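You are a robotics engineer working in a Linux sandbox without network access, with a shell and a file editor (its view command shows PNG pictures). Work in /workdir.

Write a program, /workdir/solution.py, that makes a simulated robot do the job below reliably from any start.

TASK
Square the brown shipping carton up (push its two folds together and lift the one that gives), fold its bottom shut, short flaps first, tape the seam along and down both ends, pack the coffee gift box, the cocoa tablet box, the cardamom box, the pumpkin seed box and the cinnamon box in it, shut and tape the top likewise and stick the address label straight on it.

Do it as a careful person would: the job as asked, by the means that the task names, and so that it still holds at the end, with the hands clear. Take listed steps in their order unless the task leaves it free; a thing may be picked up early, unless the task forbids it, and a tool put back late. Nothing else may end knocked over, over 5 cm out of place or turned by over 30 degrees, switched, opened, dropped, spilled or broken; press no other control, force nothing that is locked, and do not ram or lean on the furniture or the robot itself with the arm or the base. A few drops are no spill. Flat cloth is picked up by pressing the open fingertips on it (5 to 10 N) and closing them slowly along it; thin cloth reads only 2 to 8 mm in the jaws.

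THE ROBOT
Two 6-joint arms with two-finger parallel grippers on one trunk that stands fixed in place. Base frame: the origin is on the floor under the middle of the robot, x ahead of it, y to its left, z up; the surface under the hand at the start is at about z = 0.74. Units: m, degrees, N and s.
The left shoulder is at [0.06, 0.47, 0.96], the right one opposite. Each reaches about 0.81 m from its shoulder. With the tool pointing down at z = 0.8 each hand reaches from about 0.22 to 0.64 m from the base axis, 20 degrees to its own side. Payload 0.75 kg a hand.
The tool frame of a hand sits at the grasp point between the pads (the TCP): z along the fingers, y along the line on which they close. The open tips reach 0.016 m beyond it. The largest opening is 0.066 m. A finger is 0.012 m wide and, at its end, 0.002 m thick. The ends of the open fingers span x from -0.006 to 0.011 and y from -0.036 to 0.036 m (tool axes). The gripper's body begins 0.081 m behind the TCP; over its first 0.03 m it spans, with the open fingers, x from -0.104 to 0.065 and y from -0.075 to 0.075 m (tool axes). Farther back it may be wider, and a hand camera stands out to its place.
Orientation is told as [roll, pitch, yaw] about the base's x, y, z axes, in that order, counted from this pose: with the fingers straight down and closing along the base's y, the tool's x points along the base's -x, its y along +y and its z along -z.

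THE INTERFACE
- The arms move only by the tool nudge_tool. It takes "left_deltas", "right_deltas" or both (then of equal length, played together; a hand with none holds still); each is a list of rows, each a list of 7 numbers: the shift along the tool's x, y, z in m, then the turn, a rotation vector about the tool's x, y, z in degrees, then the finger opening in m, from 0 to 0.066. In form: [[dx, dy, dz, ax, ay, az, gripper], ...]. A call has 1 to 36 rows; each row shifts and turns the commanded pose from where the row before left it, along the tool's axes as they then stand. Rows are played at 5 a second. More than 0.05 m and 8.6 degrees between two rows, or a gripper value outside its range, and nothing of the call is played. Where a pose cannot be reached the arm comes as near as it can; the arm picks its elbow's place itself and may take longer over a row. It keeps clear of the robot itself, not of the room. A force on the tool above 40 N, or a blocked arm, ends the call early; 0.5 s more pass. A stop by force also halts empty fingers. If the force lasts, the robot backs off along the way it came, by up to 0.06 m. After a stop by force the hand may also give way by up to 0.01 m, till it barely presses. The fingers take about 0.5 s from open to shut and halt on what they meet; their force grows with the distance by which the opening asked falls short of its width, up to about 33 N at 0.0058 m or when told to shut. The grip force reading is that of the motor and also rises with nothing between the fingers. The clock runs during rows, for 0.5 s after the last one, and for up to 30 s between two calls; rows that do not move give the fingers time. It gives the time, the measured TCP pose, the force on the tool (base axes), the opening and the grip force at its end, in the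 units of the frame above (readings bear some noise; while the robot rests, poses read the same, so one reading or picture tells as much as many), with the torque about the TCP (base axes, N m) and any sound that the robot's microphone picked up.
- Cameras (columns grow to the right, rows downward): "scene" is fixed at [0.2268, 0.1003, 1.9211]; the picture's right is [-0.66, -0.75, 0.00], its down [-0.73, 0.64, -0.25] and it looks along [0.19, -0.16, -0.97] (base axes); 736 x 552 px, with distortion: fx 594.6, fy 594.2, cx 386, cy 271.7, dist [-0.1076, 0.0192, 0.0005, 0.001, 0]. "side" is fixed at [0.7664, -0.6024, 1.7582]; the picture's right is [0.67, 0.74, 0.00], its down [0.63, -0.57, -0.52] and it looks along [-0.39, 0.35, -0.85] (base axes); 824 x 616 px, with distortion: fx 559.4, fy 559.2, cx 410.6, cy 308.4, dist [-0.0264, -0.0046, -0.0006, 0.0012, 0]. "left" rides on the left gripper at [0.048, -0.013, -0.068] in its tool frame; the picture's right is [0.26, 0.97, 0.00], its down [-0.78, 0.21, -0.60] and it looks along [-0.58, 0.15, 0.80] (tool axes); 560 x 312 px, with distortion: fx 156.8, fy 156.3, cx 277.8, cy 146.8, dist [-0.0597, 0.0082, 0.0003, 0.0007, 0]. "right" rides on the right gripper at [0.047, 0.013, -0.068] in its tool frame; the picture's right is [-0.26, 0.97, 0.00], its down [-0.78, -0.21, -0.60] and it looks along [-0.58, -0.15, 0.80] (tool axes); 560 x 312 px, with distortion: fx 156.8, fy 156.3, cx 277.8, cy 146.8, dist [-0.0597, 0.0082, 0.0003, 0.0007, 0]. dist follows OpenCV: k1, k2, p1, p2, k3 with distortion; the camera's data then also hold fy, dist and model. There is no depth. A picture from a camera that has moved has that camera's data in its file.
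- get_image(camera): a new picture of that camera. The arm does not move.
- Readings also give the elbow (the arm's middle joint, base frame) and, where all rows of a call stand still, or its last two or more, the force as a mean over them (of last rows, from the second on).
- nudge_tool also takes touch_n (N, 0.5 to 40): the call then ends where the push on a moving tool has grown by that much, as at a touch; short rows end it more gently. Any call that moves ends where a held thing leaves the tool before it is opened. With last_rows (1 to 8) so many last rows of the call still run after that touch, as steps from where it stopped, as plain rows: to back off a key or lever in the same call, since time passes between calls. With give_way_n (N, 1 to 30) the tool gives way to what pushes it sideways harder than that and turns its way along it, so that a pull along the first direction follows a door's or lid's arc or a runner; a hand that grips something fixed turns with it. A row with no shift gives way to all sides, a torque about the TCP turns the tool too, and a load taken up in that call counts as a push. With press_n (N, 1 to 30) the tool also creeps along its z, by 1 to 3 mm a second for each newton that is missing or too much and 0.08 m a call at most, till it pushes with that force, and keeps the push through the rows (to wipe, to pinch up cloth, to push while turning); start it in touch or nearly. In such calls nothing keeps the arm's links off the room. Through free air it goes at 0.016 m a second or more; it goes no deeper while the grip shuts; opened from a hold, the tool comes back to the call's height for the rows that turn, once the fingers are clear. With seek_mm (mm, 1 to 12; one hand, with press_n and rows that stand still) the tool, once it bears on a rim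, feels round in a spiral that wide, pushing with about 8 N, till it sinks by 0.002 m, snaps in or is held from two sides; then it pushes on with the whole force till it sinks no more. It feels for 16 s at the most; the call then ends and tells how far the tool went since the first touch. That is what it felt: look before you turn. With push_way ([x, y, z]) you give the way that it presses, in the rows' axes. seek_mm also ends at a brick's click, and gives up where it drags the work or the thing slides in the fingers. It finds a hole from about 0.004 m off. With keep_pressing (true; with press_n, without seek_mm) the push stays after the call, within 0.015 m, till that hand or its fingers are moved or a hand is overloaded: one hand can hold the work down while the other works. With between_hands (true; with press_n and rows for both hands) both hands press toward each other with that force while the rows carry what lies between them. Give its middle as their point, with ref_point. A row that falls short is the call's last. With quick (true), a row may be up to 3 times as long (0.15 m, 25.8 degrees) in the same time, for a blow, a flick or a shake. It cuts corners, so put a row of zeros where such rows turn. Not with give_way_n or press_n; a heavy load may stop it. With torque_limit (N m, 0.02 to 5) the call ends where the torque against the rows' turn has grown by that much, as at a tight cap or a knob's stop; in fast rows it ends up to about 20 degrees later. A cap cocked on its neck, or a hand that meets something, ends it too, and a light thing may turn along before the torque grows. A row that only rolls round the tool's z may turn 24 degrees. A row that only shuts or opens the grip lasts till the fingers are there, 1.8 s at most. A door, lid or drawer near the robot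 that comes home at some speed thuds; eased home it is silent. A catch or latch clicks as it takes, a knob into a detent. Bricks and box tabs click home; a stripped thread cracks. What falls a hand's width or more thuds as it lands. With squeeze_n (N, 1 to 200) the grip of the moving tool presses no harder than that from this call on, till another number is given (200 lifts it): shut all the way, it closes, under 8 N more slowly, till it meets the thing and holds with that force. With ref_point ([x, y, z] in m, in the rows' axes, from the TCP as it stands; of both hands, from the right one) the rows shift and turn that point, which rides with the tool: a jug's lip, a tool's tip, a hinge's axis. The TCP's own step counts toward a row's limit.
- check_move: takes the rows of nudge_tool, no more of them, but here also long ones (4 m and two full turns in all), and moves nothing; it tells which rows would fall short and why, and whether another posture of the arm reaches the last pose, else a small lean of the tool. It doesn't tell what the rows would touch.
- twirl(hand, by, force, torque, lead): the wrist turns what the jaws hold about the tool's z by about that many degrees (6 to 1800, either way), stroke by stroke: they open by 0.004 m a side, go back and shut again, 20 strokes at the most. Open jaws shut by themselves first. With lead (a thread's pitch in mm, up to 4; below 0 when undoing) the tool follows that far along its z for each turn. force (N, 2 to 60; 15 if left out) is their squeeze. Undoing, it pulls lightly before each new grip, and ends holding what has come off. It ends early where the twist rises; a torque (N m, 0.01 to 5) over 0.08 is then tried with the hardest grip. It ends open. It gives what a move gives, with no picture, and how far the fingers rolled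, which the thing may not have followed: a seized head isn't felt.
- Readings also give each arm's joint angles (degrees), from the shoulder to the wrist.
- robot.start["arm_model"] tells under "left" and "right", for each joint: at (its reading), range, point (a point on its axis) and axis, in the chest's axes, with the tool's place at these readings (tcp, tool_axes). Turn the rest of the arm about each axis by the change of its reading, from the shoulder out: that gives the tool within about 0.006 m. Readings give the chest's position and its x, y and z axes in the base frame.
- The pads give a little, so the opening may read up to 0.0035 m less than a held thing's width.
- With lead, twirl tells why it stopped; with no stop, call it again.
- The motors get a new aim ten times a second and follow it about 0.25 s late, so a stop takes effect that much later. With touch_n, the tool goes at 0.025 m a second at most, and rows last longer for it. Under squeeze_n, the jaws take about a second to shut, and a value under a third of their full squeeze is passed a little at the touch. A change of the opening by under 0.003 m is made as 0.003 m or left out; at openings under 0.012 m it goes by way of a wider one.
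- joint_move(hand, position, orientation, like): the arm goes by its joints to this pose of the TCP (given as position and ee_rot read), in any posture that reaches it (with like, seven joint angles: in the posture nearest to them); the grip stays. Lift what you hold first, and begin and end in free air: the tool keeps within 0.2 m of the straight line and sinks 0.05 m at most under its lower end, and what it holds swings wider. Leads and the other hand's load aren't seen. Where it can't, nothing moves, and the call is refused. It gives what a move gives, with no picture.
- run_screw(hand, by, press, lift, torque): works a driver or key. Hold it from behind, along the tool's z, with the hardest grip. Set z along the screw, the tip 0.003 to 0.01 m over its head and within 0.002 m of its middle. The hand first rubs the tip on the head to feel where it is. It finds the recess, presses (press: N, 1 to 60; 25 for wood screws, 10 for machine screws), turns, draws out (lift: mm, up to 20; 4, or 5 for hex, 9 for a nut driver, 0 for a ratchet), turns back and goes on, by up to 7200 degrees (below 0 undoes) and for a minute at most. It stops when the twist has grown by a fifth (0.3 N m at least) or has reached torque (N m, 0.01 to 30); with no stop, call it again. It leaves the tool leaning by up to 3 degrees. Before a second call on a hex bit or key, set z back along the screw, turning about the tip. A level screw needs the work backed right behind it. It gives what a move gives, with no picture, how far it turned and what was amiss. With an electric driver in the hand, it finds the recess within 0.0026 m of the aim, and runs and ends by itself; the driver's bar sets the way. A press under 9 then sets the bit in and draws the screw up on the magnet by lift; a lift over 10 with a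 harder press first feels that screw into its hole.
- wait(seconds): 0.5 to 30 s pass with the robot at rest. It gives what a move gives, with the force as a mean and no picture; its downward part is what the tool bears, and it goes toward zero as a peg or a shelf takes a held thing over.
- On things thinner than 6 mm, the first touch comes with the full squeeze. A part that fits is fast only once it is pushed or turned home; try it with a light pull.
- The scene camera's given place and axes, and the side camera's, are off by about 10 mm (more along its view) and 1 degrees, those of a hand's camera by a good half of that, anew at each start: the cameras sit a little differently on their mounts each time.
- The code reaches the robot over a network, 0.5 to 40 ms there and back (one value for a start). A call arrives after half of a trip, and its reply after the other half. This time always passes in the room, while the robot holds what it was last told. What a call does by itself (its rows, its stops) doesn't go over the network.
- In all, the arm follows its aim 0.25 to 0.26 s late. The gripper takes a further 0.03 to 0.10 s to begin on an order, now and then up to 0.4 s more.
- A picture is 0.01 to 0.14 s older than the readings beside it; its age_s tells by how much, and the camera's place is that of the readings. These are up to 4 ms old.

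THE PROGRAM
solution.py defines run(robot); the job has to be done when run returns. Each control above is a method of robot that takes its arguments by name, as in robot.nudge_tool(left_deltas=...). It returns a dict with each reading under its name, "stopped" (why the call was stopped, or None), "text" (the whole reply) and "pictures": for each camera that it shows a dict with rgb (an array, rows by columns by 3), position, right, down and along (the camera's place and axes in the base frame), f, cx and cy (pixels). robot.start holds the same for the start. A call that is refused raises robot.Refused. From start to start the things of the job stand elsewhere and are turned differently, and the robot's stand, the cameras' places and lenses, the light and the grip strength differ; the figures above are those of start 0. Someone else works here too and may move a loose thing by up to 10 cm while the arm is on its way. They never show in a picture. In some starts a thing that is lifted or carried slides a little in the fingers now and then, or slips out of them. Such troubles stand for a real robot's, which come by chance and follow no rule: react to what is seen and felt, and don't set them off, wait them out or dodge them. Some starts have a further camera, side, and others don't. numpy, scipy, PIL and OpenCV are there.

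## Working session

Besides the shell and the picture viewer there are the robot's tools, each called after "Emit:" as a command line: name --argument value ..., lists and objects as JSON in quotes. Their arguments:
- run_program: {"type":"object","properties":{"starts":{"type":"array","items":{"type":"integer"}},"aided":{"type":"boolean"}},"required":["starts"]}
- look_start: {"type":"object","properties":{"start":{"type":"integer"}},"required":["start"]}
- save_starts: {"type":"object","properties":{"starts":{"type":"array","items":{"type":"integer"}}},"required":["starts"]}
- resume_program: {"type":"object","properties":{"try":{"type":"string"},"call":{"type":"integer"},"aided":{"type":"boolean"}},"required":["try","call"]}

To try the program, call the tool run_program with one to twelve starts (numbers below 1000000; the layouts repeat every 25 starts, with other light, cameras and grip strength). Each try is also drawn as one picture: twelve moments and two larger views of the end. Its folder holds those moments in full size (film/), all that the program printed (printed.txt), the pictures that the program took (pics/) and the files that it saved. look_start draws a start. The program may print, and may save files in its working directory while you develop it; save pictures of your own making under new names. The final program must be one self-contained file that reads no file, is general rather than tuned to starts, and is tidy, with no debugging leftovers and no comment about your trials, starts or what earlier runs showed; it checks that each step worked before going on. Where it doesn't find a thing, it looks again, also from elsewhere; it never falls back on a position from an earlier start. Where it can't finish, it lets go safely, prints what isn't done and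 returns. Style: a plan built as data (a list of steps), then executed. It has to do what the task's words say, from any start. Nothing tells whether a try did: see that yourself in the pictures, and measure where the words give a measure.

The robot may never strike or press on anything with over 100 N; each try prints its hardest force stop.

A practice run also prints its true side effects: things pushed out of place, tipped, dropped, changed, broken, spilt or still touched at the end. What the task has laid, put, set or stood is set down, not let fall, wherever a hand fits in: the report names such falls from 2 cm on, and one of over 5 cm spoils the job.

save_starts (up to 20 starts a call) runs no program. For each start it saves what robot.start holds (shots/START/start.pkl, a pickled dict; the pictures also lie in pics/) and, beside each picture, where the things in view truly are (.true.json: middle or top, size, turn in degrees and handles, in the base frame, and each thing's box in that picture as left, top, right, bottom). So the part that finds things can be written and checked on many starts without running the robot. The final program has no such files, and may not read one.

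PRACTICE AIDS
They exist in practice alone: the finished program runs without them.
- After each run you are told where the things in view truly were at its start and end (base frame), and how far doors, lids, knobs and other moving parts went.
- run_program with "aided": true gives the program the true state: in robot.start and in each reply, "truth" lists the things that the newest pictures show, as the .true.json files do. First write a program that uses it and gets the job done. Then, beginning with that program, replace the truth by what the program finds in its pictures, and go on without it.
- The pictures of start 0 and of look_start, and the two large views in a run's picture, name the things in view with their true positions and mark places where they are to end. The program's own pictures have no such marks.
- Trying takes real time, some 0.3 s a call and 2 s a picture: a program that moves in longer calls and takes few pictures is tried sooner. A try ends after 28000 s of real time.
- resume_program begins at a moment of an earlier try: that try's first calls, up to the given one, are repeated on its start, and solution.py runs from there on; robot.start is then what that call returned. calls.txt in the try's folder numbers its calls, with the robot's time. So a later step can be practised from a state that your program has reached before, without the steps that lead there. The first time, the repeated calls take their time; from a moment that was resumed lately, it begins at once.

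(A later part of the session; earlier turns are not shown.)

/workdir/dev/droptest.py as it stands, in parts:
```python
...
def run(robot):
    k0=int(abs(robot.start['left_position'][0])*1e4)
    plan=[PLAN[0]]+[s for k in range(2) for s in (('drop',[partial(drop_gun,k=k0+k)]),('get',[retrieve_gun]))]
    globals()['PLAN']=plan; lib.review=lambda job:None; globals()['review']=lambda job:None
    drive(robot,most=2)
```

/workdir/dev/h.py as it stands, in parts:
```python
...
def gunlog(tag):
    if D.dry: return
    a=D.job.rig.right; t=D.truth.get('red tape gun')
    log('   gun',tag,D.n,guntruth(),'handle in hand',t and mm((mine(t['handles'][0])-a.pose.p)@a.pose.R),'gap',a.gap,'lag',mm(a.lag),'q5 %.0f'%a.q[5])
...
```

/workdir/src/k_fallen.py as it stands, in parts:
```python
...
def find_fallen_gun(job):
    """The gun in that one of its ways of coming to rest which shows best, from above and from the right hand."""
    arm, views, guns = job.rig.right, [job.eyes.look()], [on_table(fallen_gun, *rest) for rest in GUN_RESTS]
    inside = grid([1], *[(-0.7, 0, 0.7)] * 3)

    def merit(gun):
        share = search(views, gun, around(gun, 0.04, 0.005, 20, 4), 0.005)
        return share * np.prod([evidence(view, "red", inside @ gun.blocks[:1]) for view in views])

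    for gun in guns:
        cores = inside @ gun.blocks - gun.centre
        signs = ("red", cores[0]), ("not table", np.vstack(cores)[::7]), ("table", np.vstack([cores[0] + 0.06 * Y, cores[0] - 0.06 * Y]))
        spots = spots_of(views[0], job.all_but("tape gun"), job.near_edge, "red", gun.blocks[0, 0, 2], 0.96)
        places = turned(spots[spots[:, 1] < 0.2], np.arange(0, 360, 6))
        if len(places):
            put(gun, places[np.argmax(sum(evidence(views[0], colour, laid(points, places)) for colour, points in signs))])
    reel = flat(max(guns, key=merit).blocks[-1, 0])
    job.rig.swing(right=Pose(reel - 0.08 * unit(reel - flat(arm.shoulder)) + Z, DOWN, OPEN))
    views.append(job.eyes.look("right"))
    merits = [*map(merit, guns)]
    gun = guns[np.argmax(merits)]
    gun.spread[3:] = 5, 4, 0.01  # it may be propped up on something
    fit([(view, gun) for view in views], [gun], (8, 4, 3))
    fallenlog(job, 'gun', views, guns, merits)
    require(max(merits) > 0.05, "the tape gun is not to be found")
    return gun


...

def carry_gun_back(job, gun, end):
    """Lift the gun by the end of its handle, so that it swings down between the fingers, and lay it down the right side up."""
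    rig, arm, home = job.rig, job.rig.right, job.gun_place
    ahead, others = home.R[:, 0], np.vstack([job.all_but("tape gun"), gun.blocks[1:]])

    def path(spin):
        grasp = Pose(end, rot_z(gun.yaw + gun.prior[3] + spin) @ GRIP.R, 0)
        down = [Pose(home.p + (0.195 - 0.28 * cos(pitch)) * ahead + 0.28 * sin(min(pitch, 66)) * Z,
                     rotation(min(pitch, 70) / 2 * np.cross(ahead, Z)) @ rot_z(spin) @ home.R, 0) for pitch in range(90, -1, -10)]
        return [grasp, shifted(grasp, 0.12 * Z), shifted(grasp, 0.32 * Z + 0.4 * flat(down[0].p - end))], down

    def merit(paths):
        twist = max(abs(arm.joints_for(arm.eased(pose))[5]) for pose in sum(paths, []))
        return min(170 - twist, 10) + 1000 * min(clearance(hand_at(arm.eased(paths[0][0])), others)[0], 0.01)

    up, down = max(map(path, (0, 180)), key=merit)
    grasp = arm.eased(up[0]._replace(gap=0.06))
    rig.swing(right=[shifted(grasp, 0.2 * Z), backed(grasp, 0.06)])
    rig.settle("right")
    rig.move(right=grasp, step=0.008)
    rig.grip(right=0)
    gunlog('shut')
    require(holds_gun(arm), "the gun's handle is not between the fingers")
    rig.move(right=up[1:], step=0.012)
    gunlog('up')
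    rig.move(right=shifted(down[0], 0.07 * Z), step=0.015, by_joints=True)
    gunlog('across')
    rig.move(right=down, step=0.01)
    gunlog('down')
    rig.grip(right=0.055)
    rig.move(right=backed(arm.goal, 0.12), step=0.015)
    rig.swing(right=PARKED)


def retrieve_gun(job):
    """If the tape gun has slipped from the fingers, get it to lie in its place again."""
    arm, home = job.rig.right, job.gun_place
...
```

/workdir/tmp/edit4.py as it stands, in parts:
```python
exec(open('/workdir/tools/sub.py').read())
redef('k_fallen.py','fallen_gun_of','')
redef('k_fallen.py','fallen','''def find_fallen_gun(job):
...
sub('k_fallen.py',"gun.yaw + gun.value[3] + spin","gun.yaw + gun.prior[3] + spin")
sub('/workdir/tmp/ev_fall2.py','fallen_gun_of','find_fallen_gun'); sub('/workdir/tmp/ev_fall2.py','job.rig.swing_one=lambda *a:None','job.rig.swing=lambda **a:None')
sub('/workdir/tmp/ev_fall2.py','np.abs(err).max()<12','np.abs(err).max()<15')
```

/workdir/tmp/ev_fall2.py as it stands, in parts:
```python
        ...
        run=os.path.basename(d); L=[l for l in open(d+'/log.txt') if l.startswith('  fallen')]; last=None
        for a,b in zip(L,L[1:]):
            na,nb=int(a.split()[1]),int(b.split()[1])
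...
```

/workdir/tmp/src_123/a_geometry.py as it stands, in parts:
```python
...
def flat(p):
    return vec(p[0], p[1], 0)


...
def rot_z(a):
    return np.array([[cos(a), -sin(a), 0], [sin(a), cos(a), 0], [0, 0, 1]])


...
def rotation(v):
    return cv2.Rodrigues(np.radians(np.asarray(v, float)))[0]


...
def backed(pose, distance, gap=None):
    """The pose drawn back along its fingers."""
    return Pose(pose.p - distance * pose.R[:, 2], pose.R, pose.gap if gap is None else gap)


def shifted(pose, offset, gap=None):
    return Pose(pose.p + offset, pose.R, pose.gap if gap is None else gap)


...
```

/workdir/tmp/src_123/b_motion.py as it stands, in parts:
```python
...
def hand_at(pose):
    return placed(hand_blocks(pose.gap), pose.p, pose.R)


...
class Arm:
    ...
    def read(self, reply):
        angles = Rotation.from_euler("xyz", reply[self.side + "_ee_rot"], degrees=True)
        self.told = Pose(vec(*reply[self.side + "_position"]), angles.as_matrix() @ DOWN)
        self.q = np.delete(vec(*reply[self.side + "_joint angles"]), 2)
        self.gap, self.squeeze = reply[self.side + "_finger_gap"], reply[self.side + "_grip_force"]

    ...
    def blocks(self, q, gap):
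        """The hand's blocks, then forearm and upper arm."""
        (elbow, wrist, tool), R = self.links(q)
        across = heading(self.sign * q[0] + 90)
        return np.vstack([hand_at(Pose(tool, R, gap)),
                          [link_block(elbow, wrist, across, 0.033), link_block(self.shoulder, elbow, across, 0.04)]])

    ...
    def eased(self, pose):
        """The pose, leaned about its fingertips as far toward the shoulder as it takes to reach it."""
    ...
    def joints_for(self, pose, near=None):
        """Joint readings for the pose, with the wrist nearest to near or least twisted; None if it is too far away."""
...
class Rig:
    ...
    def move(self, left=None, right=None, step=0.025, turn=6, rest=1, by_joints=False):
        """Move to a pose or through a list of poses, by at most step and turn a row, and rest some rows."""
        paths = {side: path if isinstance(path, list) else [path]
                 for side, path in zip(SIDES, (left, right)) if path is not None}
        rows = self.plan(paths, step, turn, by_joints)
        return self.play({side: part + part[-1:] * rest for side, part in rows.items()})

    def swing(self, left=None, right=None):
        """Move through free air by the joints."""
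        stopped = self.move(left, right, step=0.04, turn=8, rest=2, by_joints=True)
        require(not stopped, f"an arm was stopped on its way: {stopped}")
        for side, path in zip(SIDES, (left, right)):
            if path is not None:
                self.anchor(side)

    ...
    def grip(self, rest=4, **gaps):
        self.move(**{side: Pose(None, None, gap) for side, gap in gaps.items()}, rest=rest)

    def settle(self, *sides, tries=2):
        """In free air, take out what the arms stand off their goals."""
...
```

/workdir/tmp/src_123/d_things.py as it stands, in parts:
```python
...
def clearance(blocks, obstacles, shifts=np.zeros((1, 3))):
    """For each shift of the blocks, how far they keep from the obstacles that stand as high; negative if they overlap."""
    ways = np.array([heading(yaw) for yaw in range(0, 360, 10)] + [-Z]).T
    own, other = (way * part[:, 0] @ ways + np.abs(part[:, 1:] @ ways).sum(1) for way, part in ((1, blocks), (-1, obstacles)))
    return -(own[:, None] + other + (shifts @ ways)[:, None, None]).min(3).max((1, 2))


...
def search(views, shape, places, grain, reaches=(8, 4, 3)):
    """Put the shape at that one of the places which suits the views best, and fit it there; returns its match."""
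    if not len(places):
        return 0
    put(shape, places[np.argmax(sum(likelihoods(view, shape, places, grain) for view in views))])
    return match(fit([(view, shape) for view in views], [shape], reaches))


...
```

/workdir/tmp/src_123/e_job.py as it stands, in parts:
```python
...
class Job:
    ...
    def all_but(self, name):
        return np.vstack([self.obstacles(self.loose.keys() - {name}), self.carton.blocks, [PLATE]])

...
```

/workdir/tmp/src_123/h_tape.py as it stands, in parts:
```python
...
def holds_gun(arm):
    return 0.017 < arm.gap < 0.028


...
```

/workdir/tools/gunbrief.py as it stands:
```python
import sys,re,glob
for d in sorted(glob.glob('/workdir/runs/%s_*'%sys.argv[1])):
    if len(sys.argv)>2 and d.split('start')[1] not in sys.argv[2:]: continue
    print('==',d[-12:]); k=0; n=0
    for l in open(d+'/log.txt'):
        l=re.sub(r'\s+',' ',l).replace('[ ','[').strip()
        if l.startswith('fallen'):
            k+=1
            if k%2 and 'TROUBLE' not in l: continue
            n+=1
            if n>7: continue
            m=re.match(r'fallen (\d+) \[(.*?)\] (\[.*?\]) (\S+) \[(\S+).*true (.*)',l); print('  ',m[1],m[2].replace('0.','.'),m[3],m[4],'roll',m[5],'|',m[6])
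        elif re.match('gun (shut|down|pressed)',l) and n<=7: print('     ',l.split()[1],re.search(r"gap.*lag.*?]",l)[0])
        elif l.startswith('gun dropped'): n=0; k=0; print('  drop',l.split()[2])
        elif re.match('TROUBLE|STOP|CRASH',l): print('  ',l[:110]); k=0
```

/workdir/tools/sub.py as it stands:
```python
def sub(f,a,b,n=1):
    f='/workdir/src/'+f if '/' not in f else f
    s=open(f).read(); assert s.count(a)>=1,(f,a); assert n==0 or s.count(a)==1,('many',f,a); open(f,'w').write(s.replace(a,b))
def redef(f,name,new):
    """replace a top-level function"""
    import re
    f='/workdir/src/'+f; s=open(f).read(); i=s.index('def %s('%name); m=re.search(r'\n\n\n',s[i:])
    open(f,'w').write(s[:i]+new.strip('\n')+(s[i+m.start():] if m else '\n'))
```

Emit:
run_program --starts '[1,2,5,8,10,11]' --aided true

```text
start 1: the program ran to its end; ended at 168 s after 68 calls; force stops 0; side effects: none; picture: runs/125_start1/film.png
truly, at the start (base frame, m): brown shipping carton middle [0.441, 0.017, 0.742], turned -90.0 degrees; coffee gift box middle [0.525, 0.216, 0.76], turned -79.0 degrees; brown shipping carton inside top [0.396, 0.017, 0.828], turned -90.0 degrees; cocoa tablet box middle [0.59, 0.426, 0.758], turned 82.0 degrees; cardamom box middle [0.403, 0.319, 0.755], turned 40.0 degrees; pumpkin seed box middle [0.46, -0.545, 0.756], turned 85.0 degrees; cinnamon box middle [0.633, -0.53, 0.754], turned -90.0 degrees; address label middle [0.705, 0.259, 0.815], turned -93.0 degrees; brown shipping carton back bottom flap middle [0.346, -0.153, 0.752], turned to 0.0 degrees (shut 90.0, open 0.0); brown shipping carton left wall middle [0.441, 0.052, 0.749], turned to 2.0 degrees (shut 90.0, open 0.0); brown shipping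 carton right bottom flap middle [0.35, -0.188, 0.745], turned to -0.0 degrees (shut 90.0, open 0.0); brown shipping carton left bottom flap middle [0.351, 0.052, 0.749], turned to 0.0 degrees (shut 90.0, open 0.0); brown shipping carton back wall middle [0.44, -0.153, 0.752], turned to 178.0 degrees (shut 90.0, open 0.0); brown shipping carton left top flap middle [0.531, 0.051, 0.749], turned to 0.0 degrees (shut 90.0, open 0.0); brown shipping carton right wall middle [0.44, -0.189, 0.745], turned to 2.0 degrees (shut 90.0, open 0.0); brown shipping carton front bottom flap middle [0.347, 0.017, 0.742], turned to 0.0 degrees (shut 90.0, open 0.0)
truly, at the end (base frame, m): coffee gift box middle [0.525, 0.216, 0.76], turned -79.0 degrees; brown shipping carton inside top [0.396, 0.017, 0.828], turned -90.0 degrees; cocoa tablet box middle [0.59, 0.426, 0.758], turned 82.0 degrees; cardamom box middle [0.403, 0.319, 0.755], turned 40.0 degrees; pumpkin seed box middle [0.458, -0.556, 0.756], turned 77.0 degrees; cinnamon box middle [0.639, -0.54, 0.754], turned -81.0 degrees; address label middle [0.705, 0.259, 0.815], turned -93.0 degrees; red tape gun middle [0.524, -0.493, 0.776], turned 176.0 degrees
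truly, parts that move: brown shipping carton back bottom flap turns from 90 (shut) to 0 (open) degrees: 0 at the start, 0 to 0 on the way, 0 at the end; brown shipping carton left wall turns from 90 (shut) to 0 (open) degrees: 2 at the start, 2 to 2 on the way, 2 at the end; brown shipping carton right bottom flap turns from 90 (shut) to 0 (open) degrees: -0 at the start, -0 to -0 on the way, -0 at the end; brown shipping carton left bottom flap turns from 90 (shut) to 0 (open) degrees: 0 at the start, 0 to 0 on the way, 0 at the end; brown shipping carton back wall turns from 90 (shut) to 0 (open) degrees: 178 at the start, 178 to 178 on the way, 178 at the end; brown shipping carton left top flap turns from 90 (shut) to 0 (open) degrees: 0 at the start, 0 to 0 on the way, 0 at the end; brown shipping carton right wall turns from 90 (shut) to 0 (open) degrees: 2 at the start, 2 to 2 on the way, 2 at the end; brown shipping carton front bottom flap turns from 90 (shut) to 0 (open) degrees: 0 at the start, 0 to 0 on the way, 0 at the end
Trouble: the tape gun is not to be found
Trouble: the tape gun is not to be found

start 2: the program ran to its end; ended at 423 s after 160 calls; force stops 2, the hardest at 42 N; side effects: none; picture: runs/125_start2/film.png
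truly, at the start (base frame, m): brown shipping carton middle [0.366, 0.089, 0.742], turned -73.0 degrees; coffee gift box middle [0.315, 0.504, 0.76], turned -21.0 degrees; brown shipping carton inside top [0.324, 0.075, 0.828], turned -73.0 degrees; cocoa tablet box middle [0.334, 0.319, 0.758], turned 65.0 degrees; cardamom box middle [0.447, 0.506, 0.755], turned 154.0 degrees; pumpkin seed box middle [0.375, -0.475, 0.756], turned 9.0 degrees; cinnamon box middle [0.662, -0.408, 0.754], turned -152.0 degrees; address label middle [0.55, 0.378, 0.815], turned -71.0 degrees; brown shipping carton left wall middle [0.356, 0.122, 0.749], turned to 2.0 degrees (shut 90.0, open 0.0); brown shipping carton left top flap middle [0.442, 0.149, 0.749], turned to 0.0 degrees (shut 90.0, open 0.0); brown shipping carton left bottom flap middle [0.27, 0.095, 0.749], turned to 0.0 degrees (shut 90.0, open 0.0); brown shipping carton front top flap middle [0.456, 0.117, 0.742], turned to 0.0 degrees (shut 90.0, open 0.0); brown shipping carton front bottom flap middle [0.277, 0.06, 0.742], turned to 0.0 degrees (shut 90.0, open 0.0); label feeder middle [0.575, 0.387, 0.777], turned -71.0 degrees
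truly, at the end (base frame, m): coffee gift box middle [0.315, 0.504, 0.76], turned -21.0 degrees; brown shipping carton inside top [0.324, 0.075, 0.828], turned -73.0 degrees; cocoa tablet box middle [0.334, 0.319, 0.758], turned 65.0 degrees; cardamom box middle [0.447, 0.506, 0.755], turned 154.0 degrees; pumpkin seed box middle [0.361, -0.517, 0.756], turned 2.0 degrees; cinnamon box middle [0.663, -0.411, 0.754], turned -152.0 degrees; address label middle [0.55, 0.378, 0.815], turned -71.0 degrees; red tape gun middle [0.307, -0.335, 0.769], turned -42.0 degrees
truly, parts that move: brown shipping carton left wall turns from 90 (shut) to 0 (open) degrees: 2 at the start, 2 to 2 on the way, 2 at the end; brown shipping carton left top flap turns from 90 (shut) to 0 (open) degrees: 0 at the start, 0 to 0 on the way, 0 at the end; brown shipping carton left bottom flap turns from 90 (shut) to 0 (open) degrees: 0 at the start, 0 to 0 on the way, 0 at the end; brown shipping carton front top flap turns from 90 (shut) to 0 (open) degrees: 0 at the start, 0 to 0 on the way, 0 at the end; brown shipping carton front bottom flap turns from 90 (shut) to 0 (open) degrees: 0 at the start, 0 to 0 on the way, 0 at the end; brown shipping carton back top flap turns from 90 (shut) to 0 (open) degrees: 0 at the start, 0 to 0 on the way, 0 at the end; brown shipping carton right top flap turns from 90 (shut) to 0 (open) degrees: -0 at the start, -0 to -0 on the way, -0 at the end; brown shipping carton back wall turns from 90 (shut) to 0 (open) degrees: 178 at the start, 178 to 178 on the way, 178 at the end
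Trouble: the tape gun does not lie in its place
Trouble: the tape gun does not lie in its place

start 5: the program ran to its end; ended at 622 s after 221 calls; force stops 0; side effects: none; picture: runs/125_start5/film.png
truly, at the start (base frame, m): brown shipping carton middle [0.498, 0.154, 0.742], turned -87.0 degrees; coffee gift box middle [0.571, 0.541, 0.76], turned -14.0 degrees; brown shipping carton inside top [0.454, 0.152, 0.828], turned -87.0 degrees; cocoa tablet box middle [0.489, 0.349, 0.758], turned 142.0 degrees; cardamom box middle [0.39, 0.556, 0.755], turned 162.0 degrees; pumpkin seed box middle [0.459, -0.443, 0.756], turned 77.0 degrees; cinnamon box middle [0.622, -0.407, 0.754], turned 111.0 degrees; address label middle [0.63, 0.41, 0.815], turned -90.0 degrees; brown shipping carton back bottom flap middle [0.412, -0.02, 0.752], turned to 0.0 degrees (shut 90.0, open 0.0); brown shipping carton back wall middle [0.506, -0.016, 0.752], turned to 178.0 degrees (shut 90.0, open 0.0); brown shipping carton front bottom flap middle [0.404, 0.15, 0.742], turned to 0.0 degrees (shut 90.0, open 0.0); brown shipping carton left bottom flap middle [0.407, 0.185, 0.749], turned to 0.0 degrees (shut 90.0, open 0.0); brown shipping carton back top flap middle [0.599, -0.012, 0.752], turned to 0.0 degrees (shut 90.0, open 0.0); red tape gun middle [0.529, -0.228, 0.769], turned 5.0 degrees; brown shipping carton left wall middle [0.497, 0.189, 0.749], turned to 2.0 degrees (shut 90.0, open 0.0); brown shipping carton left top flap middle [0.587, 0.193, 0.749], turned to 0.0 degrees (shut 90.0, open 0.0)
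truly, at the end (base frame, m): brown shipping carton middle [0.49, 0.176, 0.742], turned -88.0 degrees; coffee gift box middle [0.571, 0.541, 0.76], turned -14.0 degrees; brown shipping carton inside top [0.445, 0.174, 0.828], turned -88.0 degrees; cocoa tablet box middle [0.489, 0.349, 0.758], turned 142.0 degrees; cardamom box middle [0.39, 0.556, 0.755], turned 162.0 degrees; pumpkin seed box middle [0.457, -0.451, 0.756], turned 70.0 degrees; cinnamon box middle [0.588, -0.424, 0.754], turned 112.0 degrees; address label middle [0.63, 0.41, 0.815], turned -90.0 degrees
truly, parts that move: brown shipping carton back bottom flap turns from 90 (shut) to 0 (open) degrees: 0 at the start, 0 to 0 on the way, 0 at the end; brown shipping carton back wall turns from 90 (shut) to 0 (open) degrees: 178 at the start, 178 to 178 on the way, 178 at the end; brown shipping carton front bottom flap turns from 90 (shut) to 0 (open) degrees: 0 at the start, 0 to 0 on the way, 0 at the end; brown shipping carton left bottom flap turns from 90 (shut) to 0 (open) degrees: 0 at the start, 0 to 0 on the way, 0 at the end; brown shipping carton back top flap turns from 90 (shut) to 0 (open) degrees: 0 at the start, 0 to 0 on the way, 0 at the end; brown shipping carton left wall turns from 90 (shut) to 0 (open) degrees: 2 at the start, 2 to 2 on the way, 2 at the end; brown shipping carton left top flap turns from 90 (shut) to 0 (open) degrees: 0 at the start, 0 to 0 on the way, 0 at the end; brown shipping carton front top flap turns from 90 (shut) to 0 (open) degrees: 0 at the start, 0 to 0 on the way, 0 at the end
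Trouble: the tape gun does not lie in its place
Trouble: the tape gun does not lie in its place

start 8: the program ran to its end; ended at 185 s after 72 calls; force stops 0; side effects: none; picture: runs/125_start8/film.png
truly, at the start (base frame, m): coffee gift box middle [0.609, 0.448, 0.76], turned -27.0 degrees; brown shipping carton inside top [0.418, 0.056, 0.828], turned -90.0 degrees; cocoa tablet box middle [0.535, 0.278, 0.758], turned -173.0 degrees; cardamom box middle [0.383, 0.437, 0.755], turned 128.0 degrees; pumpkin seed box middle [0.417, -0.57, 0.756], turned -89.0 degrees; cinnamon box middle [0.648, -0.45, 0.754], turned -68.0 degrees; address label middle [0.647, 0.285, 0.815], turned -72.0 degrees; brown shipping carton left bottom flap middle [0.373, 0.091, 0.749], turned to 0.0 degrees (shut 90.0, open 0.0); brown shipping carton left wall middle [0.463, 0.091, 0.749], turned to 2.0 degrees (shut 90.0, open 0.0); brown shipping carton front bottom flap middle [0.369, 0.056, 0.742], turned to 0.0 degrees (shut 90.0, open 0.0); brown shipping carton back bottom flap middle [0.368, -0.114, 0.752], turned to 0.0 degrees (shut 90.0, open 0.0); brown shipping carton right bottom flap middle [0.372, -0.149, 0.745], turned to -0.0 degrees (shut 90.0, open 0.0); brown shipping carton left top flap middle [0.553, 0.091, 0.749], turned to 0.0 degrees (shut 90.0, open 0.0); brown shipping carton back wall middle [0.462, -0.114, 0.752], turned to 178.0 degrees (shut 90.0, open 0.0); brown shipping carton right wall middle [0.462, -0.149, 0.745], turned to 2.0 degrees (shut 90.0, open 0.0); brown shipping carton front top flap middle [0.557, 0.055, 0.742], turned to 0.0 degrees (shut 90.0, open 0.0)
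truly, at the end (base frame, m): coffee gift box middle [0.609, 0.448, 0.76], turned -27.0 degrees; brown shipping carton inside top [0.418, 0.056, 0.828], turned -90.0 degrees; cocoa tablet box middle [0.535, 0.278, 0.758], turned -173.0 degrees; cardamom box middle [0.383, 0.437, 0.755], turned 128.0 degrees; pumpkin seed box middle [0.417, -0.57, 0.756], turned -89.0 degrees; cinnamon box middle [0.648, -0.45, 0.754], turned -68.0 degrees; address label middle [0.647, 0.285, 0.815], turned -72.0 degrees
truly, parts that move: brown shipping carton left bottom flap turns from 90 (shut) to 0 (open) degrees: 0 at the start, 0 to 0 on the way, 0 at the end; brown shipping carton left wall turns from 90 (shut) to 0 (open) degrees: 2 at the start, 2 to 2 on the way, 2 at the end; brown shipping carton front bottom flap turns from 90 (shut) to 0 (open) degrees: 0 at the start, 0 to 0 on the way, 0 at the end; brown shipping carton back bottom flap turns from 90 (shut) to 0 (open) degrees: 0 at the start, 0 to 0 on the way, 0 at the end; brown shipping carton right bottom flap turns from 90 (shut) to 0 (open) degrees: -0 at the start, -0 to -0 on the way, -0 at the end; brown shipping carton left top flap turns from 90 (shut) to 0 (open) degrees: 0 at the start, 0 to 0 on the way, 0 at the end; brown shipping carton back wall turns from 90 (shut) to 0 (open) degrees: 178 at the start, 178 to 178 on the way, 178 at the end; brown shipping carton right wall turns from 90 (shut) to 0 (open) degrees: 2 at the start, 2 to 2 on the way, 2 at the end
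Trouble: the tape gun is not to be found
Trouble: the right arm cannot follow the way to [ 0.79 -0.3   0.84]

start 10: the program ran to its end; ended at 349 s after 134 calls; force stops 1, the hardest at 42 N; side effects: enc gun on the floor; picture: runs/125_start10/film.png
truly, at the start (base frame, m): coffee gift box middle [0.365, 0.181, 0.76], turned -94.0 degrees; brown shipping carton inside top [0.425, 0.015, 0.828], turned -90.0 degrees; cocoa tablet box middle [0.34, 0.333, 0.758], turned -121.0 degrees; cardamom box middle [0.456, 0.371, 0.755], turned -172.0 degrees; pumpkin seed box middle [0.327, -0.562, 0.756], turned -43.0 degrees; cinnamon box middle [0.535, -0.588, 0.754], turned 99.0 degrees; address label middle [0.58, 0.26, 0.815], turned -90.0 degrees; brown shipping carton back bottom flap middle [0.376, -0.155, 0.752], turned to 0.0 degrees (shut 90.0, open 0.0); brown shipping carton right bottom flap middle [0.38, -0.19, 0.745], turned to -0.0 degrees (shut 90.0, open 0.0); brown shipping carton back wall middle [0.47, -0.155, 0.752], turned to 178.0 degrees (shut 90.0, open 0.0); brown shipping carton left bottom flap middle [0.38, 0.05, 0.749], turned to 0.0 degrees (shut 90.0, open 0.0); brown shipping carton right wall middle [0.47, -0.19, 0.745], turned to 2.0 degrees (shut 90.0, open 0.0); brown shipping carton front bottom flap middle [0.376, 0.015, 0.742], turned to 0.0 degrees (shut 90.0, open 0.0); brown shipping carton left wall middle [0.47, 0.05, 0.749], turned to 2.0 degrees (shut 90.0, open 0.0); brown shipping carton back top flap middle [0.564, -0.155, 0.752], turned to 0.0 degrees (shut 90.0, open 0.0); brown shipping carton right top flap middle [0.56, -0.19, 0.745], turned to -0.0 degrees (shut 90.0, open 0.0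)
truly, at the end (base frame, m): coffee gift box middle [0.365, 0.182, 0.76], turned -94.0 degrees; brown shipping carton inside top [0.434, 0.024, 0.828], turned -100.0 degrees; cocoa tablet box middle [0.34, 0.333, 0.758], turned -121.0 degrees; cardamom box middle [0.456, 0.371, 0.755], turned -172.0 degrees; pumpkin seed box middle [0.327, -0.562, 0.756], turned -43.0 degrees; cinnamon box middle [0.513, -0.604, 0.754], turned 93.0 degrees; address label middle [0.58, 0.26, 0.815], turned -90.0 degrees
truly, parts that move: brown shipping carton back bottom flap turns from 90 (shut) to 0 (open) degrees: 0 at the start, 0 to 0.1 on the way, 0.1 at the end; brown shipping carton right bottom flap turns from 90 (shut) to 0 (open) degrees: -0 at the start, -0 to 0.2 on the way, 0.2 at the end; brown shipping carton back wall turns from 90 (shut) to 0 (open) degrees: 178 at the start, 178 to 178 on the way, 178 at the end; brown shipping carton left bottom flap turns from 90 (shut) to 0 (open) degrees: 0 at the start, 0 to 0 on the way, 0 at the end; brown shipping carton right wall turns from 90 (shut) to 0 (open) degrees: 2 at the start, 2 to 2 on the way, 2 at the end; brown shipping carton front bottom flap turns from 90 (shut) to 0 (open) degrees: 0 at the start, 0 to 0.2 on the way, 0.2 at the end; brown shipping carton left wall turns from 90 (shut) to 0 (open) degrees: 2 at the start, 2 to 2 on the way, 2 at the end; brown shipping carton back top flap turns from 90 (shut) to 0 (open) degrees: 0 at the start, -0.3 to 0.5 on the way, 0.5 at the end
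Trouble: OpenCV(4.12.0) /io/opencv/modules/imgproc/src/imgwarp.cpp:1703: error: (-215:Assertion failed) !_map1.empty() in function 'remap'

start 11: the program ran to its end; ended at 370 s after 127 calls; force stops 0; side effects: none; picture: runs/125_start11/film.png
truly, at the start (base frame, m): coffee gift box middle [0.41, 0.563, 0.76], turned 61.0 degrees; brown shipping carton inside top [0.303, 0.176, 0.828], turned -88.0 degrees; cocoa tablet box middle [0.394, 0.373, 0.758], turned -125.0 degrees; cardamom box middle [0.296, 0.504, 0.755], turned -51.0 degrees; pumpkin seed box middle [0.347, -0.315, 0.756], turned 26.0 degrees; cinnamon box middle [0.487, -0.362, 0.754], turned -65.0 degrees; address label middle [0.62, 0.387, 0.815], turned -88.0 degrees; brown shipping carton left wall middle [0.346, 0.212, 0.749], turned to 2.0 degrees (shut 90.0, open 0.0); brown shipping carton left top flap middle [0.436, 0.216, 0.749], turned to 0.0 degrees (shut 90.0, open 0.0); brown shipping carton left bottom flap middle [0.256, 0.209, 0.749], turned to 0.0 degrees (shut 90.0, open 0.0); brown shipping carton front top flap middle [0.441, 0.181, 0.742], turned to 0.0 degrees (shut 90.0, open 0.0); brown shipping carton front bottom flap middle [0.254, 0.174, 0.742], turned to 0.0 degrees (shut 90.0, open 0.0); label feeder middle [0.646, 0.388, 0.777], turned -88.0 degrees; red tape gun middle [0.458, -0.19, 0.769], turned 0.0 degrees
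truly, at the end (base frame, m): coffee gift box middle [0.41, 0.563, 0.76], turned 61.0 degrees; brown shipping carton inside top [0.284, 0.177, 0.828], turned -78.0 degrees; cocoa tablet box middle [0.393, 0.373, 0.758], turned -125.0 degrees; cardamom box middle [0.296, 0.504, 0.755], turned -51.0 degrees; pumpkin seed box middle [0.314, -0.294, 0.756], turned 25.0 degrees; cinnamon box middle [0.447, -0.337, 0.754], turned -19.0 degrees; address label middle [0.62, 0.387, 0.815], turned -88.0 degrees
truly, parts that move: brown shipping carton left wall turns from 90 (shut) to 0 (open) degrees: 2 at the start, 2 to 2 on the way, 2 at the end; brown shipping carton left top flap turns from 90 (shut) to 0 (open) degrees: 0 at the start, 0 to 0 on the way, 0 at the end; brown shipping carton left bottom flap turns from 90 (shut) to 0 (open) degrees: 0 at the start, 0 to 0 on the way, 0 at the end; brown shipping carton front top flap turns from 90 (shut) to 0 (open) degrees: 0 at the start, 0 to 0 on the way, 0 at the end; brown shipping carton front bottom flap turns from 90 (shut) to 0 (open) degrees: 0 at the start, 0 to 0 on the way, 0 at the end; brown shipping carton back top flap turns from 90 (shut) to 0 (open) degrees: 0 at the start, 0 to 0 on the way, 0 at the end; brown shipping carton right top flap turns from 90 (shut) to 0 (open) degrees: -0 at the start, -0 to -0 on the way, -0 at the end; brown shipping carton back wall turns from 90 (shut) to 0 (open) degrees: 178 at the start, 178 to 178 on the way, 178 at the end
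```

```bash
cd /workdir; python tools/gunbrief.py 125
```

```text
== s/125_start1
  drop 53
   TROUBLE 57 retrieve_gun the tape gun is not to be found
   TROUBLE 64 retrieve_gun the tape gun is not to be found
== /125_start10
  drop 50
      pressed gap 0.0 lag [3 -1 13]
   64 .49 .08 .11 .11 .06 [562 -526] 96 roll -1.0256 | h [563 -529 770] yaw 106 pitch -1 tilt 1
      shut gap 0.0217 lag [3 2 6]
      down gap 0.0217 lag [2 1 3]
  drop 102
      pressed gap 0.0 lag [-2 -1 2]
   115 .05 .18 .15 .17 .02 [716 -442] 204 roll 180.4324 | h [717 -441 761] yaw -165 pitch 4 tilt 176
      shut gap 0.0236 lag [3 -1 10]
   STOP 123 stopped in row 18 (right hand): the force on the tool passed its limit at 42 N (the readin
      down gap 0.0217 lag [0 0 0]
   CRASH 130 ^
== /125_start11
  drop 55
      shut gap 0.0218 lag [2 0 -1]
      down gap 0.0218 lag [1 3 7]
   73 .42 .07 .01 .06 .  [365 -200] 3 roll 3.291 | h [368 -200 769] yaw 12 pitch 0 tilt 0
  drop 96
      pressed gap 0.0 lag [1 1 8]
   110 .55 .02 .24 .3 .04 [574 -292] 126 roll 0.5264 | h [581 -293 769] yaw 134 pitch 0 tilt 0
      shut gap 0.0218 lag [1 -1 7]
      down gap 0.0218 lag [-1 0 7]
== s/125_start2
  drop 48
      pressed gap 0.0 lag [-1 0 0]
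   60 .03 .2 .04 .14 .  [636 -508] 143 roll 180.2039 | h [639 -510 761] yaw 135 pitch 4 tilt 176
      shut gap 0.0221 lag [2 -1 0]
   STOP 69 stopped in row 2 (right hand): the force on the tool passed its limit at 42 N (the reading
      down gap 0.0465 lag [0 0 0]
   STOP 80 stopped in row 8 (right hand): the force on the tool passed its limit at 42 N (the reading
      pressed gap 0.0 lag [0 0 0]
      pressed gap 0.0 lag [0 0 17]
   95 .03 .03 .05 .08 .  [246 -303] 135 roll 267.9306 | h [230 -289 769] yaw -32 pitch 0 tilt 0
      pressed gap 0.0 lag [-1 -1 21]
      pressed gap 0.0 lag [-1 0 21]
   TROUBLE 108 retrieve_gun the tape gun does not lie in its place
      pressed gap 0.0 lag [0 0 20]
   120 .03 .03 .1 .07 .  [251 -305] 131 roll 89.1646 | h [230 -289 769] yaw -32 pitch 0 tilt 0
      pressed gap 0.0 lag [0 -1 14]
      pressed gap 0.0 lag [0 0 21]
   136 .04 .03 .1 .07 .  [251 -305] 131 roll 88.3585 | h [230 -289 769] yaw -32 pitch 0 tilt 0
      pressed gap 0.0 lag [0 -1 15]
      pressed gap 0.0 lag [0 0 16]
   152 .03 .03 .05 .08 .  [251 -309] 137 roll 268.5502 | h [230 -289 769] yaw -32 pitch 0 tilt 0
      pressed gap 0.0 lag [0 2 31]
   TROUBLE 159 retrieve_gun the tape gun does not lie in its place
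== s/125_start5
  drop 52
      pressed gap 0.0 lag [3 2 22]
   65 .5 .08 .13 .1 .  [611 -345] 113 roll -0.7276 | h [614 -348 769] yaw 122 pitch 0 tilt 0
      shut gap 0.0224 lag [7 1 10]
      down gap 0.0218 lag [3 4 5]
  drop 106
      shut gap 0.0231 lag [1 0 2]
   STOP 115 stopped in row 10 (right hand): the held thing left the tool; the commanded pose is now th
      down gap 0.0 lag [6 -1 6]
      pressed gap 0.0 lag [7 2 22]
   136 .57 .04 .22 .2 .01 [672 -263] 156 roll 0.4358 | h [676 -264 769] yaw 165 pitch 0 tilt 0
      pressed gap 0.0 lag [3 1 13]
      pressed gap 0.0 lag [2 -2 13]
   154 .56 .04 .24 .2 .01 [675 -262] 156 roll 1.8614 | h [679 -262 769] yaw 165 pitch 0 tilt 0
      pressed gap 0.0 lag [2 3 11]
      pressed gap 0.0 lag [4 2 13]
   TROUBLE 166 retrieve_gun the tape gun does not lie in its place
      pressed gap 0.0 lag [1 1 13]
   179 .57 .04 .24 .23 .01 [676 -260] 157 roll 0.6375 | h [681 -261 769] yaw 166 pitch 0 tilt 0
      pressed gap 0.0 lag [1 0 11]
      pressed gap 0.0 lag [1 0 12]
   196 .57 .04 .23 .18 .01 [679 -259] 157 roll 0.0693 | h [683 -259 769] yaw 166 pitch 0 tilt 0
      pressed gap 0.0 lag [3 1 12]
      pressed gap 0.0 lag [2 2 13]
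   214 .58 .04 .26 .2 .  [677 -258] 158 roll -0.2471 | h [682 -259 769] yaw 167 pitch 0 tilt 0
      pressed gap 0.0 lag [3 -1 11]
   TROUBLE 220 retrieve_gun the tape gun does not lie in its place
== s/125_start8
  drop 53
   TROUBLE 57 retrieve_gun the tape gun is not to be found
      pressed gap 0.0 lag [0 -2 0]
   TROUBLE 68 retrieve_gun the right arm cannot follow the way to [0.79 -0.3 0.84]
```

```bash
cd /workdir && for s in 1 8; do grep -E "fallen" runs/125_start$s/log.txt | sed -e 's/  */ /g' | cut -c1-170; done;  for s in 10 2 5; do echo $s; grep -E "gun (shut|up|across|down)|STOP" runs/125_start$s/log.txt | sed -e 's/  */ /g' | cut -c1-130 | tail -n +$([ $s = 2 ] && echo 1 || echo 5) | head -5; done; grep -E "gun (pressed|shoved)" runs/125_start5/log.txt | sed -e 's/  */ /g' | cut -c1-130 | sed -n 3,8p; python - <<'EOF'
import cv2,numpy as np,glob
def f(s,k): 
    L=[int(l.split()[1]) for l in open('/workdir/runs/125_start%d/log.txt'%s) if l.startswith('  fallen')]; return cv2.imread('/workdir/runs/125_start%d/fit%03d.jpg'%(s,L[k]))
cv2.imwrite('/workdir/tmp/m.png',np.vstack([np.hstack([f(1,0),f(8,0)]),np.hstack([f(5,6),f(2,0)])]))
EOF
```

```text
 fallen 57 [0.04 0.01 0.03 0. 0. ] [ 590 -511] 192 [3.7292 5.2276 0.0363] | true h [ 618 -514 786] yaw 165 pitch -6 tilt 173
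 fallen 64 [0.04 0.01 0. 0. 0. ] [ 602 -516] 189 [4.5668 0.5968 0.0242] | true h [ 618 -514 786] yaw 165 pitch -6 tilt 173
 fallen 57 [0. 0.03 0.02 0.05 0. ] [ 651 -260] 23 [265.5979 -19.0996 0.0308] | true h [ 660 -263 769] yaw -157 pitch 0 tilt 0
 fallen 64 [0. 0.04 0.02 0.05 0. ] [ 649 -259] 24 [266.1864 -19.4193 0.0338] | true h [ 660 -263 769] yaw -157 pitch 0 tilt 0
10
 gun shut 119 h [ 723 -440 762] yaw -167 pitch 4 tilt 174 handle in hand [25 -3 -9] gap 0.0236 lag [ 3 -1 10] q5 -23
 gun up 120 h [ 690 -431 1024] yaw -159 pitch -60 tilt 120 handle in hand [26 2 21] gap 0.0217 lag [ 1 -1 -22] q5 -22
 gun across 121 h [ 623 -415 1042] yaw 158 pitch -53 tilt 125 handle in hand [28 3 22] gap 0.0218 lag [ 2 -4 -17] q5 11
STOP 123 stopped in row 18 (right hand): the force on the tool passed its limit at 42 N (the readin
 gun down 123 h [ 321 -391 764] yaw 165 pitch -7 tilt 172 handle in hand [34 1 15] gap 0.0217 lag [0 0 0] q5 18
2
 gun shut 65 h [ 639 -511 761] yaw 134 pitch 4 tilt 175 handle in hand [-35 -2 -5] gap 0.0221 lag [ 2 -1 0] q5 -153
 gun up 66 h [ 629 -407 1018] yaw 93 pitch -58 tilt 109 handle in hand [-23 -3 40] gap 0.0218 lag [ 2 1 -20] q5 -143
 gun across 67 h [ 587 -259 1030] yaw 126 pitch -79 tilt 96 handle in hand [-22 -1 41] gap 0.0218 lag [ 3 3 -17] q5 -161
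STOP 69 stopped in row 2 (right hand): the force on the tool passed its limit at 42 N (the reading
 gun down 69 h [ 373 -294 909] yaw -70 pitch -58 tilt 84 handle in hand [ 2 22 30] gap 0.0465 lag [0 0 0] q5 -145
5
 gun shut 114 h [ 646 -353 771] yaw 164 pitch 0 tilt 5 handle in hand [ 40 3 -12] gap 0.0231 lag [1 0 2] q5 36
STOP 115 stopped in row 10 (right hand): the held thing left the tool; the commanded pose is now th
 gun up 116 h [ 662 -339 769] yaw 166 pitch 0 tilt 0 handle in hand [ 174 -170 215] gap 0.0 lag [-1 -2 8] q5 40
 gun across 118 h [ 662 -339 769] yaw 166 pitch 0 tilt 0 handle in hand [-297 133 154] gap 0.0 lag [-4 1 20] q5 -157
 gun down 120 h [ 662 -339 769] yaw 166 pitch 0 tilt 0 handle in hand [242 116 11] gap 0.0 lag [ 6 -1 6] q5 -153
 gun pressed 131 h [ 667 -337 769] yaw 166 pitch 0 tilt 0 handle in hand [-120 -25 45] gap 0.0 lag [ 7 2 22] q5 18
 gun shoved 132 h [ 676 -264 769] yaw 165 pitch 0 tilt 0 handle in hand [-133 -29 131] gap 0.0 lag [-2 1 -7] q5 26
 gun pressed 140 h [ 677 -263 769] yaw 165 pitch 0 tilt 0 handle in hand [-128 -31 44] gap 0.0 lag [ 3 1 13] q5 26
 gun shoved 141 h [ 677 -263 769] yaw 165 pitch 0 tilt 0 handle in hand [-132 -28 144] gap 0.0 lag [-1 0 -4] q5 26
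 gun pressed 149 h [ 679 -262 769] yaw 165 pitch 0 tilt 0 handle in hand [-130 -26 43] gap 0.0 lag [ 2 -2 13] q5 26
 gun shoved 150 h [ 679 -262 769] yaw 165 pitch 0 tilt 0 handle in hand [-136 -21 137] gap 0.0 lag [ -1 -4 -10] q5 26
```

View /workdir/tmp/m.png

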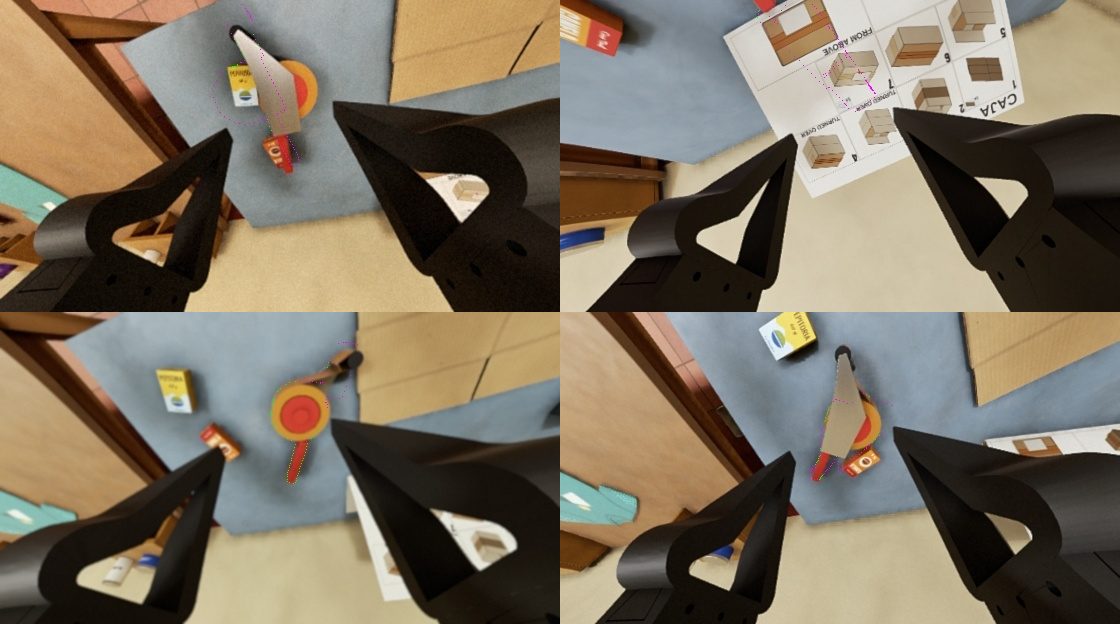

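```bash
cd /workdir && cat > tmp/edit5.py <<'EOF'
exec(open('/workdir/tools/sub.py').read())
sub('k_fallen.py','''        signs = ("red", cores[0]), ("not table", np.vstack(cores)[::7]), ("table", np.vstack([cores[0] + 0.06 * Y, cores[0] - 0.06 * Y]))
''','''        signs = (("red", cores[0]), ("tape", np.vstack(cores[-8:])[::5]), ("not table", np.vstack(cores)[::7]),
                 ("table", np.vstack([cores[0] + 0.06 * Y, cores[0] - 0.06 * Y])))
''')
redef('k_fallen.py','carry_gun_back','''def carry_gun_back(job, gun, end):
    """Lift the gun by the end of its handle, so that it swings down between the fingers, and lay it down the right side up."""
    rig, arm, home = job.rig, job.rig.right, job.gun_place
    ahead, others = home.R[:, 0], np.vstack([job.all_but("tape gun"), gun.blocks[1:]])

    def path(spin):
        grasp = Pose(end, rot_z(gun.yaw + gun.prior[3] + spin) @ GRIP.R, 0)
        upright = Pose(vec(0.42, home.p[1], 1.09), rot_z(spin) @ home.R, 0)
        down = [Pose(home.p + (0.195 - 0.28 * cos(pitch)) * ahead + 0.28 * sin(pitch) * Z,
                     rotation(0.8 * pitch * np.cross(ahead, Z)) @ upright.R, 0) for pitch in range(70, -1, -10)]
        return ([grasp, shifted(grasp, 0.12 * Z), shifted(grasp, 0.32 * Z + 0.3 * flat(upright.p - end))],
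                [upright, shifted(down[0], 0.06 * Z)], down)

    def merit(paths):
        twist = max(abs(arm.joints_for(arm.eased(pose))[5]) for pose in sum(paths, []))
        return min(170 - twist, 10) + 1000 * min(clearance(hand_at(arm.eased(paths[0][0])), others)[0], 0.01)

    up, across, down = max(map(path, (0, 180)), key=merit)
    grasp = arm.eased(up[0]._replace(gap=0.06))
    rig.swing(right=[shifted(grasp, 0.2 * Z), backed(grasp, 0.06)])
    rig.settle("right")
    rig.move(right=grasp, step=0.008)
    rig.grip(right=0)
    gunlog('shut')
    if holds_gun(arm):
        rig.move(right=up[1:], step=0.012)
        gunlog('up')
    if holds_gun(arm):
        rig.move(right=across, step=0.015, by_joints=True)
        gunlog('across')
        rig.move(right=down, step=0.01)
        gunlog('down')
    rig.grip(right=0.055)
    rig.move(right=backed(arm.goal, 0.12), step=0.015)
    rig.swing(right=PARKED)
''')
sub('/workdir/tmp/ev_fall2.py',"        for a,b in zip(L,L[1:]):","        for a,b in (zip(L,L) if run[:3]!='124' else zip(L,L[1:])):")
sub('/workdir/tools/gunbrief.py',"            if k%2 and 'TROUBLE' not in l: continue\n","")
sub('/workdir/tools/gunbrief.py',"gun (shut|down|pressed)","gun (shut|pressed)")
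sub('/workdir/tools/gunbrief.py',"        elif l.startswith('gun dropped')","        elif l.startswith('gun across'): print('      across',re.search(r'yaw.*tilt \\d+',l)[0]) if 'yaw' in l else 0\n        elif l.startswith('gun dropped')")
EOF
python tmp/edit5.py; python tmp/ev_fall2.py new | cut -c1-130
```

```text
start2 52 BAD [0.09 0.19 0.05 0.01 0.02] err [  8. -22. -10.] roll 182 pitch 2 true [761 102   4 176] 6s
124_start4 107 the tape gun is not to be found
start5 74 OK  [0.29 0.05 0.09 0.08 0.06] err [-3.  4. -2.] roll -7 pitch 6 true [792 113  -8  10] 8s
start6 110 OK  [0.32 0.16 0.08 0.18 0.05] err [-1.  5. -1.] roll -1 pitch 10 true [790  38  -7   9] 5s
start6 128 BAD [0.06 0.14 0.02 0.02 0.03] err [-8. -2. 15.] roll 177 pitch 9 true [ 761 -106    4  176] 4s
start7 80 BAD [0.03 0.04 0.   0.   0.12] err [ 15.   0. -16.] roll 270 pitch 49 true [ 908 -103  -59   90] 3s
start7 89 OK  [0.07 0.2  0.02 0.18 0.01] err [  8.   1. -10.] roll 184 pitch 1 true [ 768 -165    5  162] 3s
start10 106 BAD [0.07 0.18 0.15 0.18 0.01] err [ 2.  8. -1.] roll 263 pitch -23 true [ 761 -165    4  176] 3s
125_start11 59 the tape gun is not to be found
start2 52 BAD [0.05 0.03 0.06 0.03 0.02] err [ -61. -174.   -3.] roll 89 pitch -9 true [761 135   4 176] 5sTraceback (most recent call last):
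  File "/workdir/tmp/ev_fall2.py", line 24, in <module>
    try: g=find_fallen_gun(job)
           ~~~~~~~~~~~~~~~^^^^^
  File "/workdir/tmp/lib_23098.py", line 1978, in find_fallen_gun
    merits = [*map(merit, guns)]
             ^^^^^^^^^^^^^^^^^^^
  File "/workdir/tmp/lib_23098.py", line 1964, in merit
    share = search(views, gun, around(gun, 0.04, 0.005, 20, 4), 0.005)
  File "/workdir/tmp/lib_23098.py", line 950, in search
    put(shape, places[np.argmax(sum(likelihoods(view, shape, places, grain) for view in views))])
                                ~~~^^^^^^^^^^^^^^^^^^^^^^^^^^^^^^^^^^^^^^^^^^^^^^^^^^^^^^^^^^^
  File "/workdir/tmp/lib_23098.py", line 950, in <genexpr>
    put(shape, places[np.argmax(sum(likelihoods(view, shape, places, grain) for view in views))])
                                    ~~~~~~~~~~~^^^^^^^^^^^^^^^^^^^^^^^^^^^^
  File "/workdir/tmp/lib_23098.py", line 758, in likelihoods
    return sum(evidence(view, name, laid(((points() + way * grain * outward - shape.centre) @ rot_z(shape.yaw))[::every], places))
           ~~~^^^^^^^^^^^^^^^^^^^^^^^^^^^^^^^^^^^^^^^^^^^^^^^^^^^^^^^^^^^^^^^^^^^^^^^^^^^^^^^^^^^^^^^^^^^^^^^^^^^^^^^^^^^^^^^^^^^^
               for name, way in zip(shape.colours, (-1, 1))) / 2
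               ^^^^^^^^^^^^^^^^^^^^^^^^^^^^^^^^^^^^^^^^^^^^^
  File "/workdir/tmp/lib_23098.py", line 758, in <genexpr>
    return sum(evidence(view, name, laid(((points() + way * grain * outward - shape.centre) @ rot_z(shape.yaw))[::every], places))
               ~~~~~~~~^^^^^^^^^^^^^^^^^^^^^^^^^^^^^^^^^^^^^^^^^^^^^^^^^^^^^^^^^^^^^^^^^^^^^^^^^^^^^^^^^^^^^^^^^^^^^^^^^^^^^^^^^^^
  File "/workdir/tmp/lib_23098.py", line 749, in evidence
    return view.sample(view.shade(name) * clear + (1 - clear) / 3 - 1 / 3, view.project(points)).mean(1) + 1 / 3
           ~~~~~~~~~~~^^^^^^^^^^^^^^^^^^^^^^^^^^^^^^^^^^^^^^^^^^^^^^^^^^^^^^^^^^^^^^^^^^^^^^^^^^
  File "/workdir/tmp/lib_23098.py", line 557, in sample
    parts = [cv2.remap(image, np.float32(pixels[at:at + 30000]), None, cv2.INTER_LINEAR) for at in range(0, len(pixels), 30000)]
             ~~~~~~~~~^^^^^^^^^^^^^^^^^^^^^^^^^^^^^^^^^^^^^^^^^^^^^^^^^^^^^^^^^^^^^^^^^^
cv2.error: OpenCV(4.12.0) /io/opencv/modules/imgproc/src/imgwarp.cpp:1703: error: (-215:Assertion failed) !_map1.empty() in function 'remap'
```

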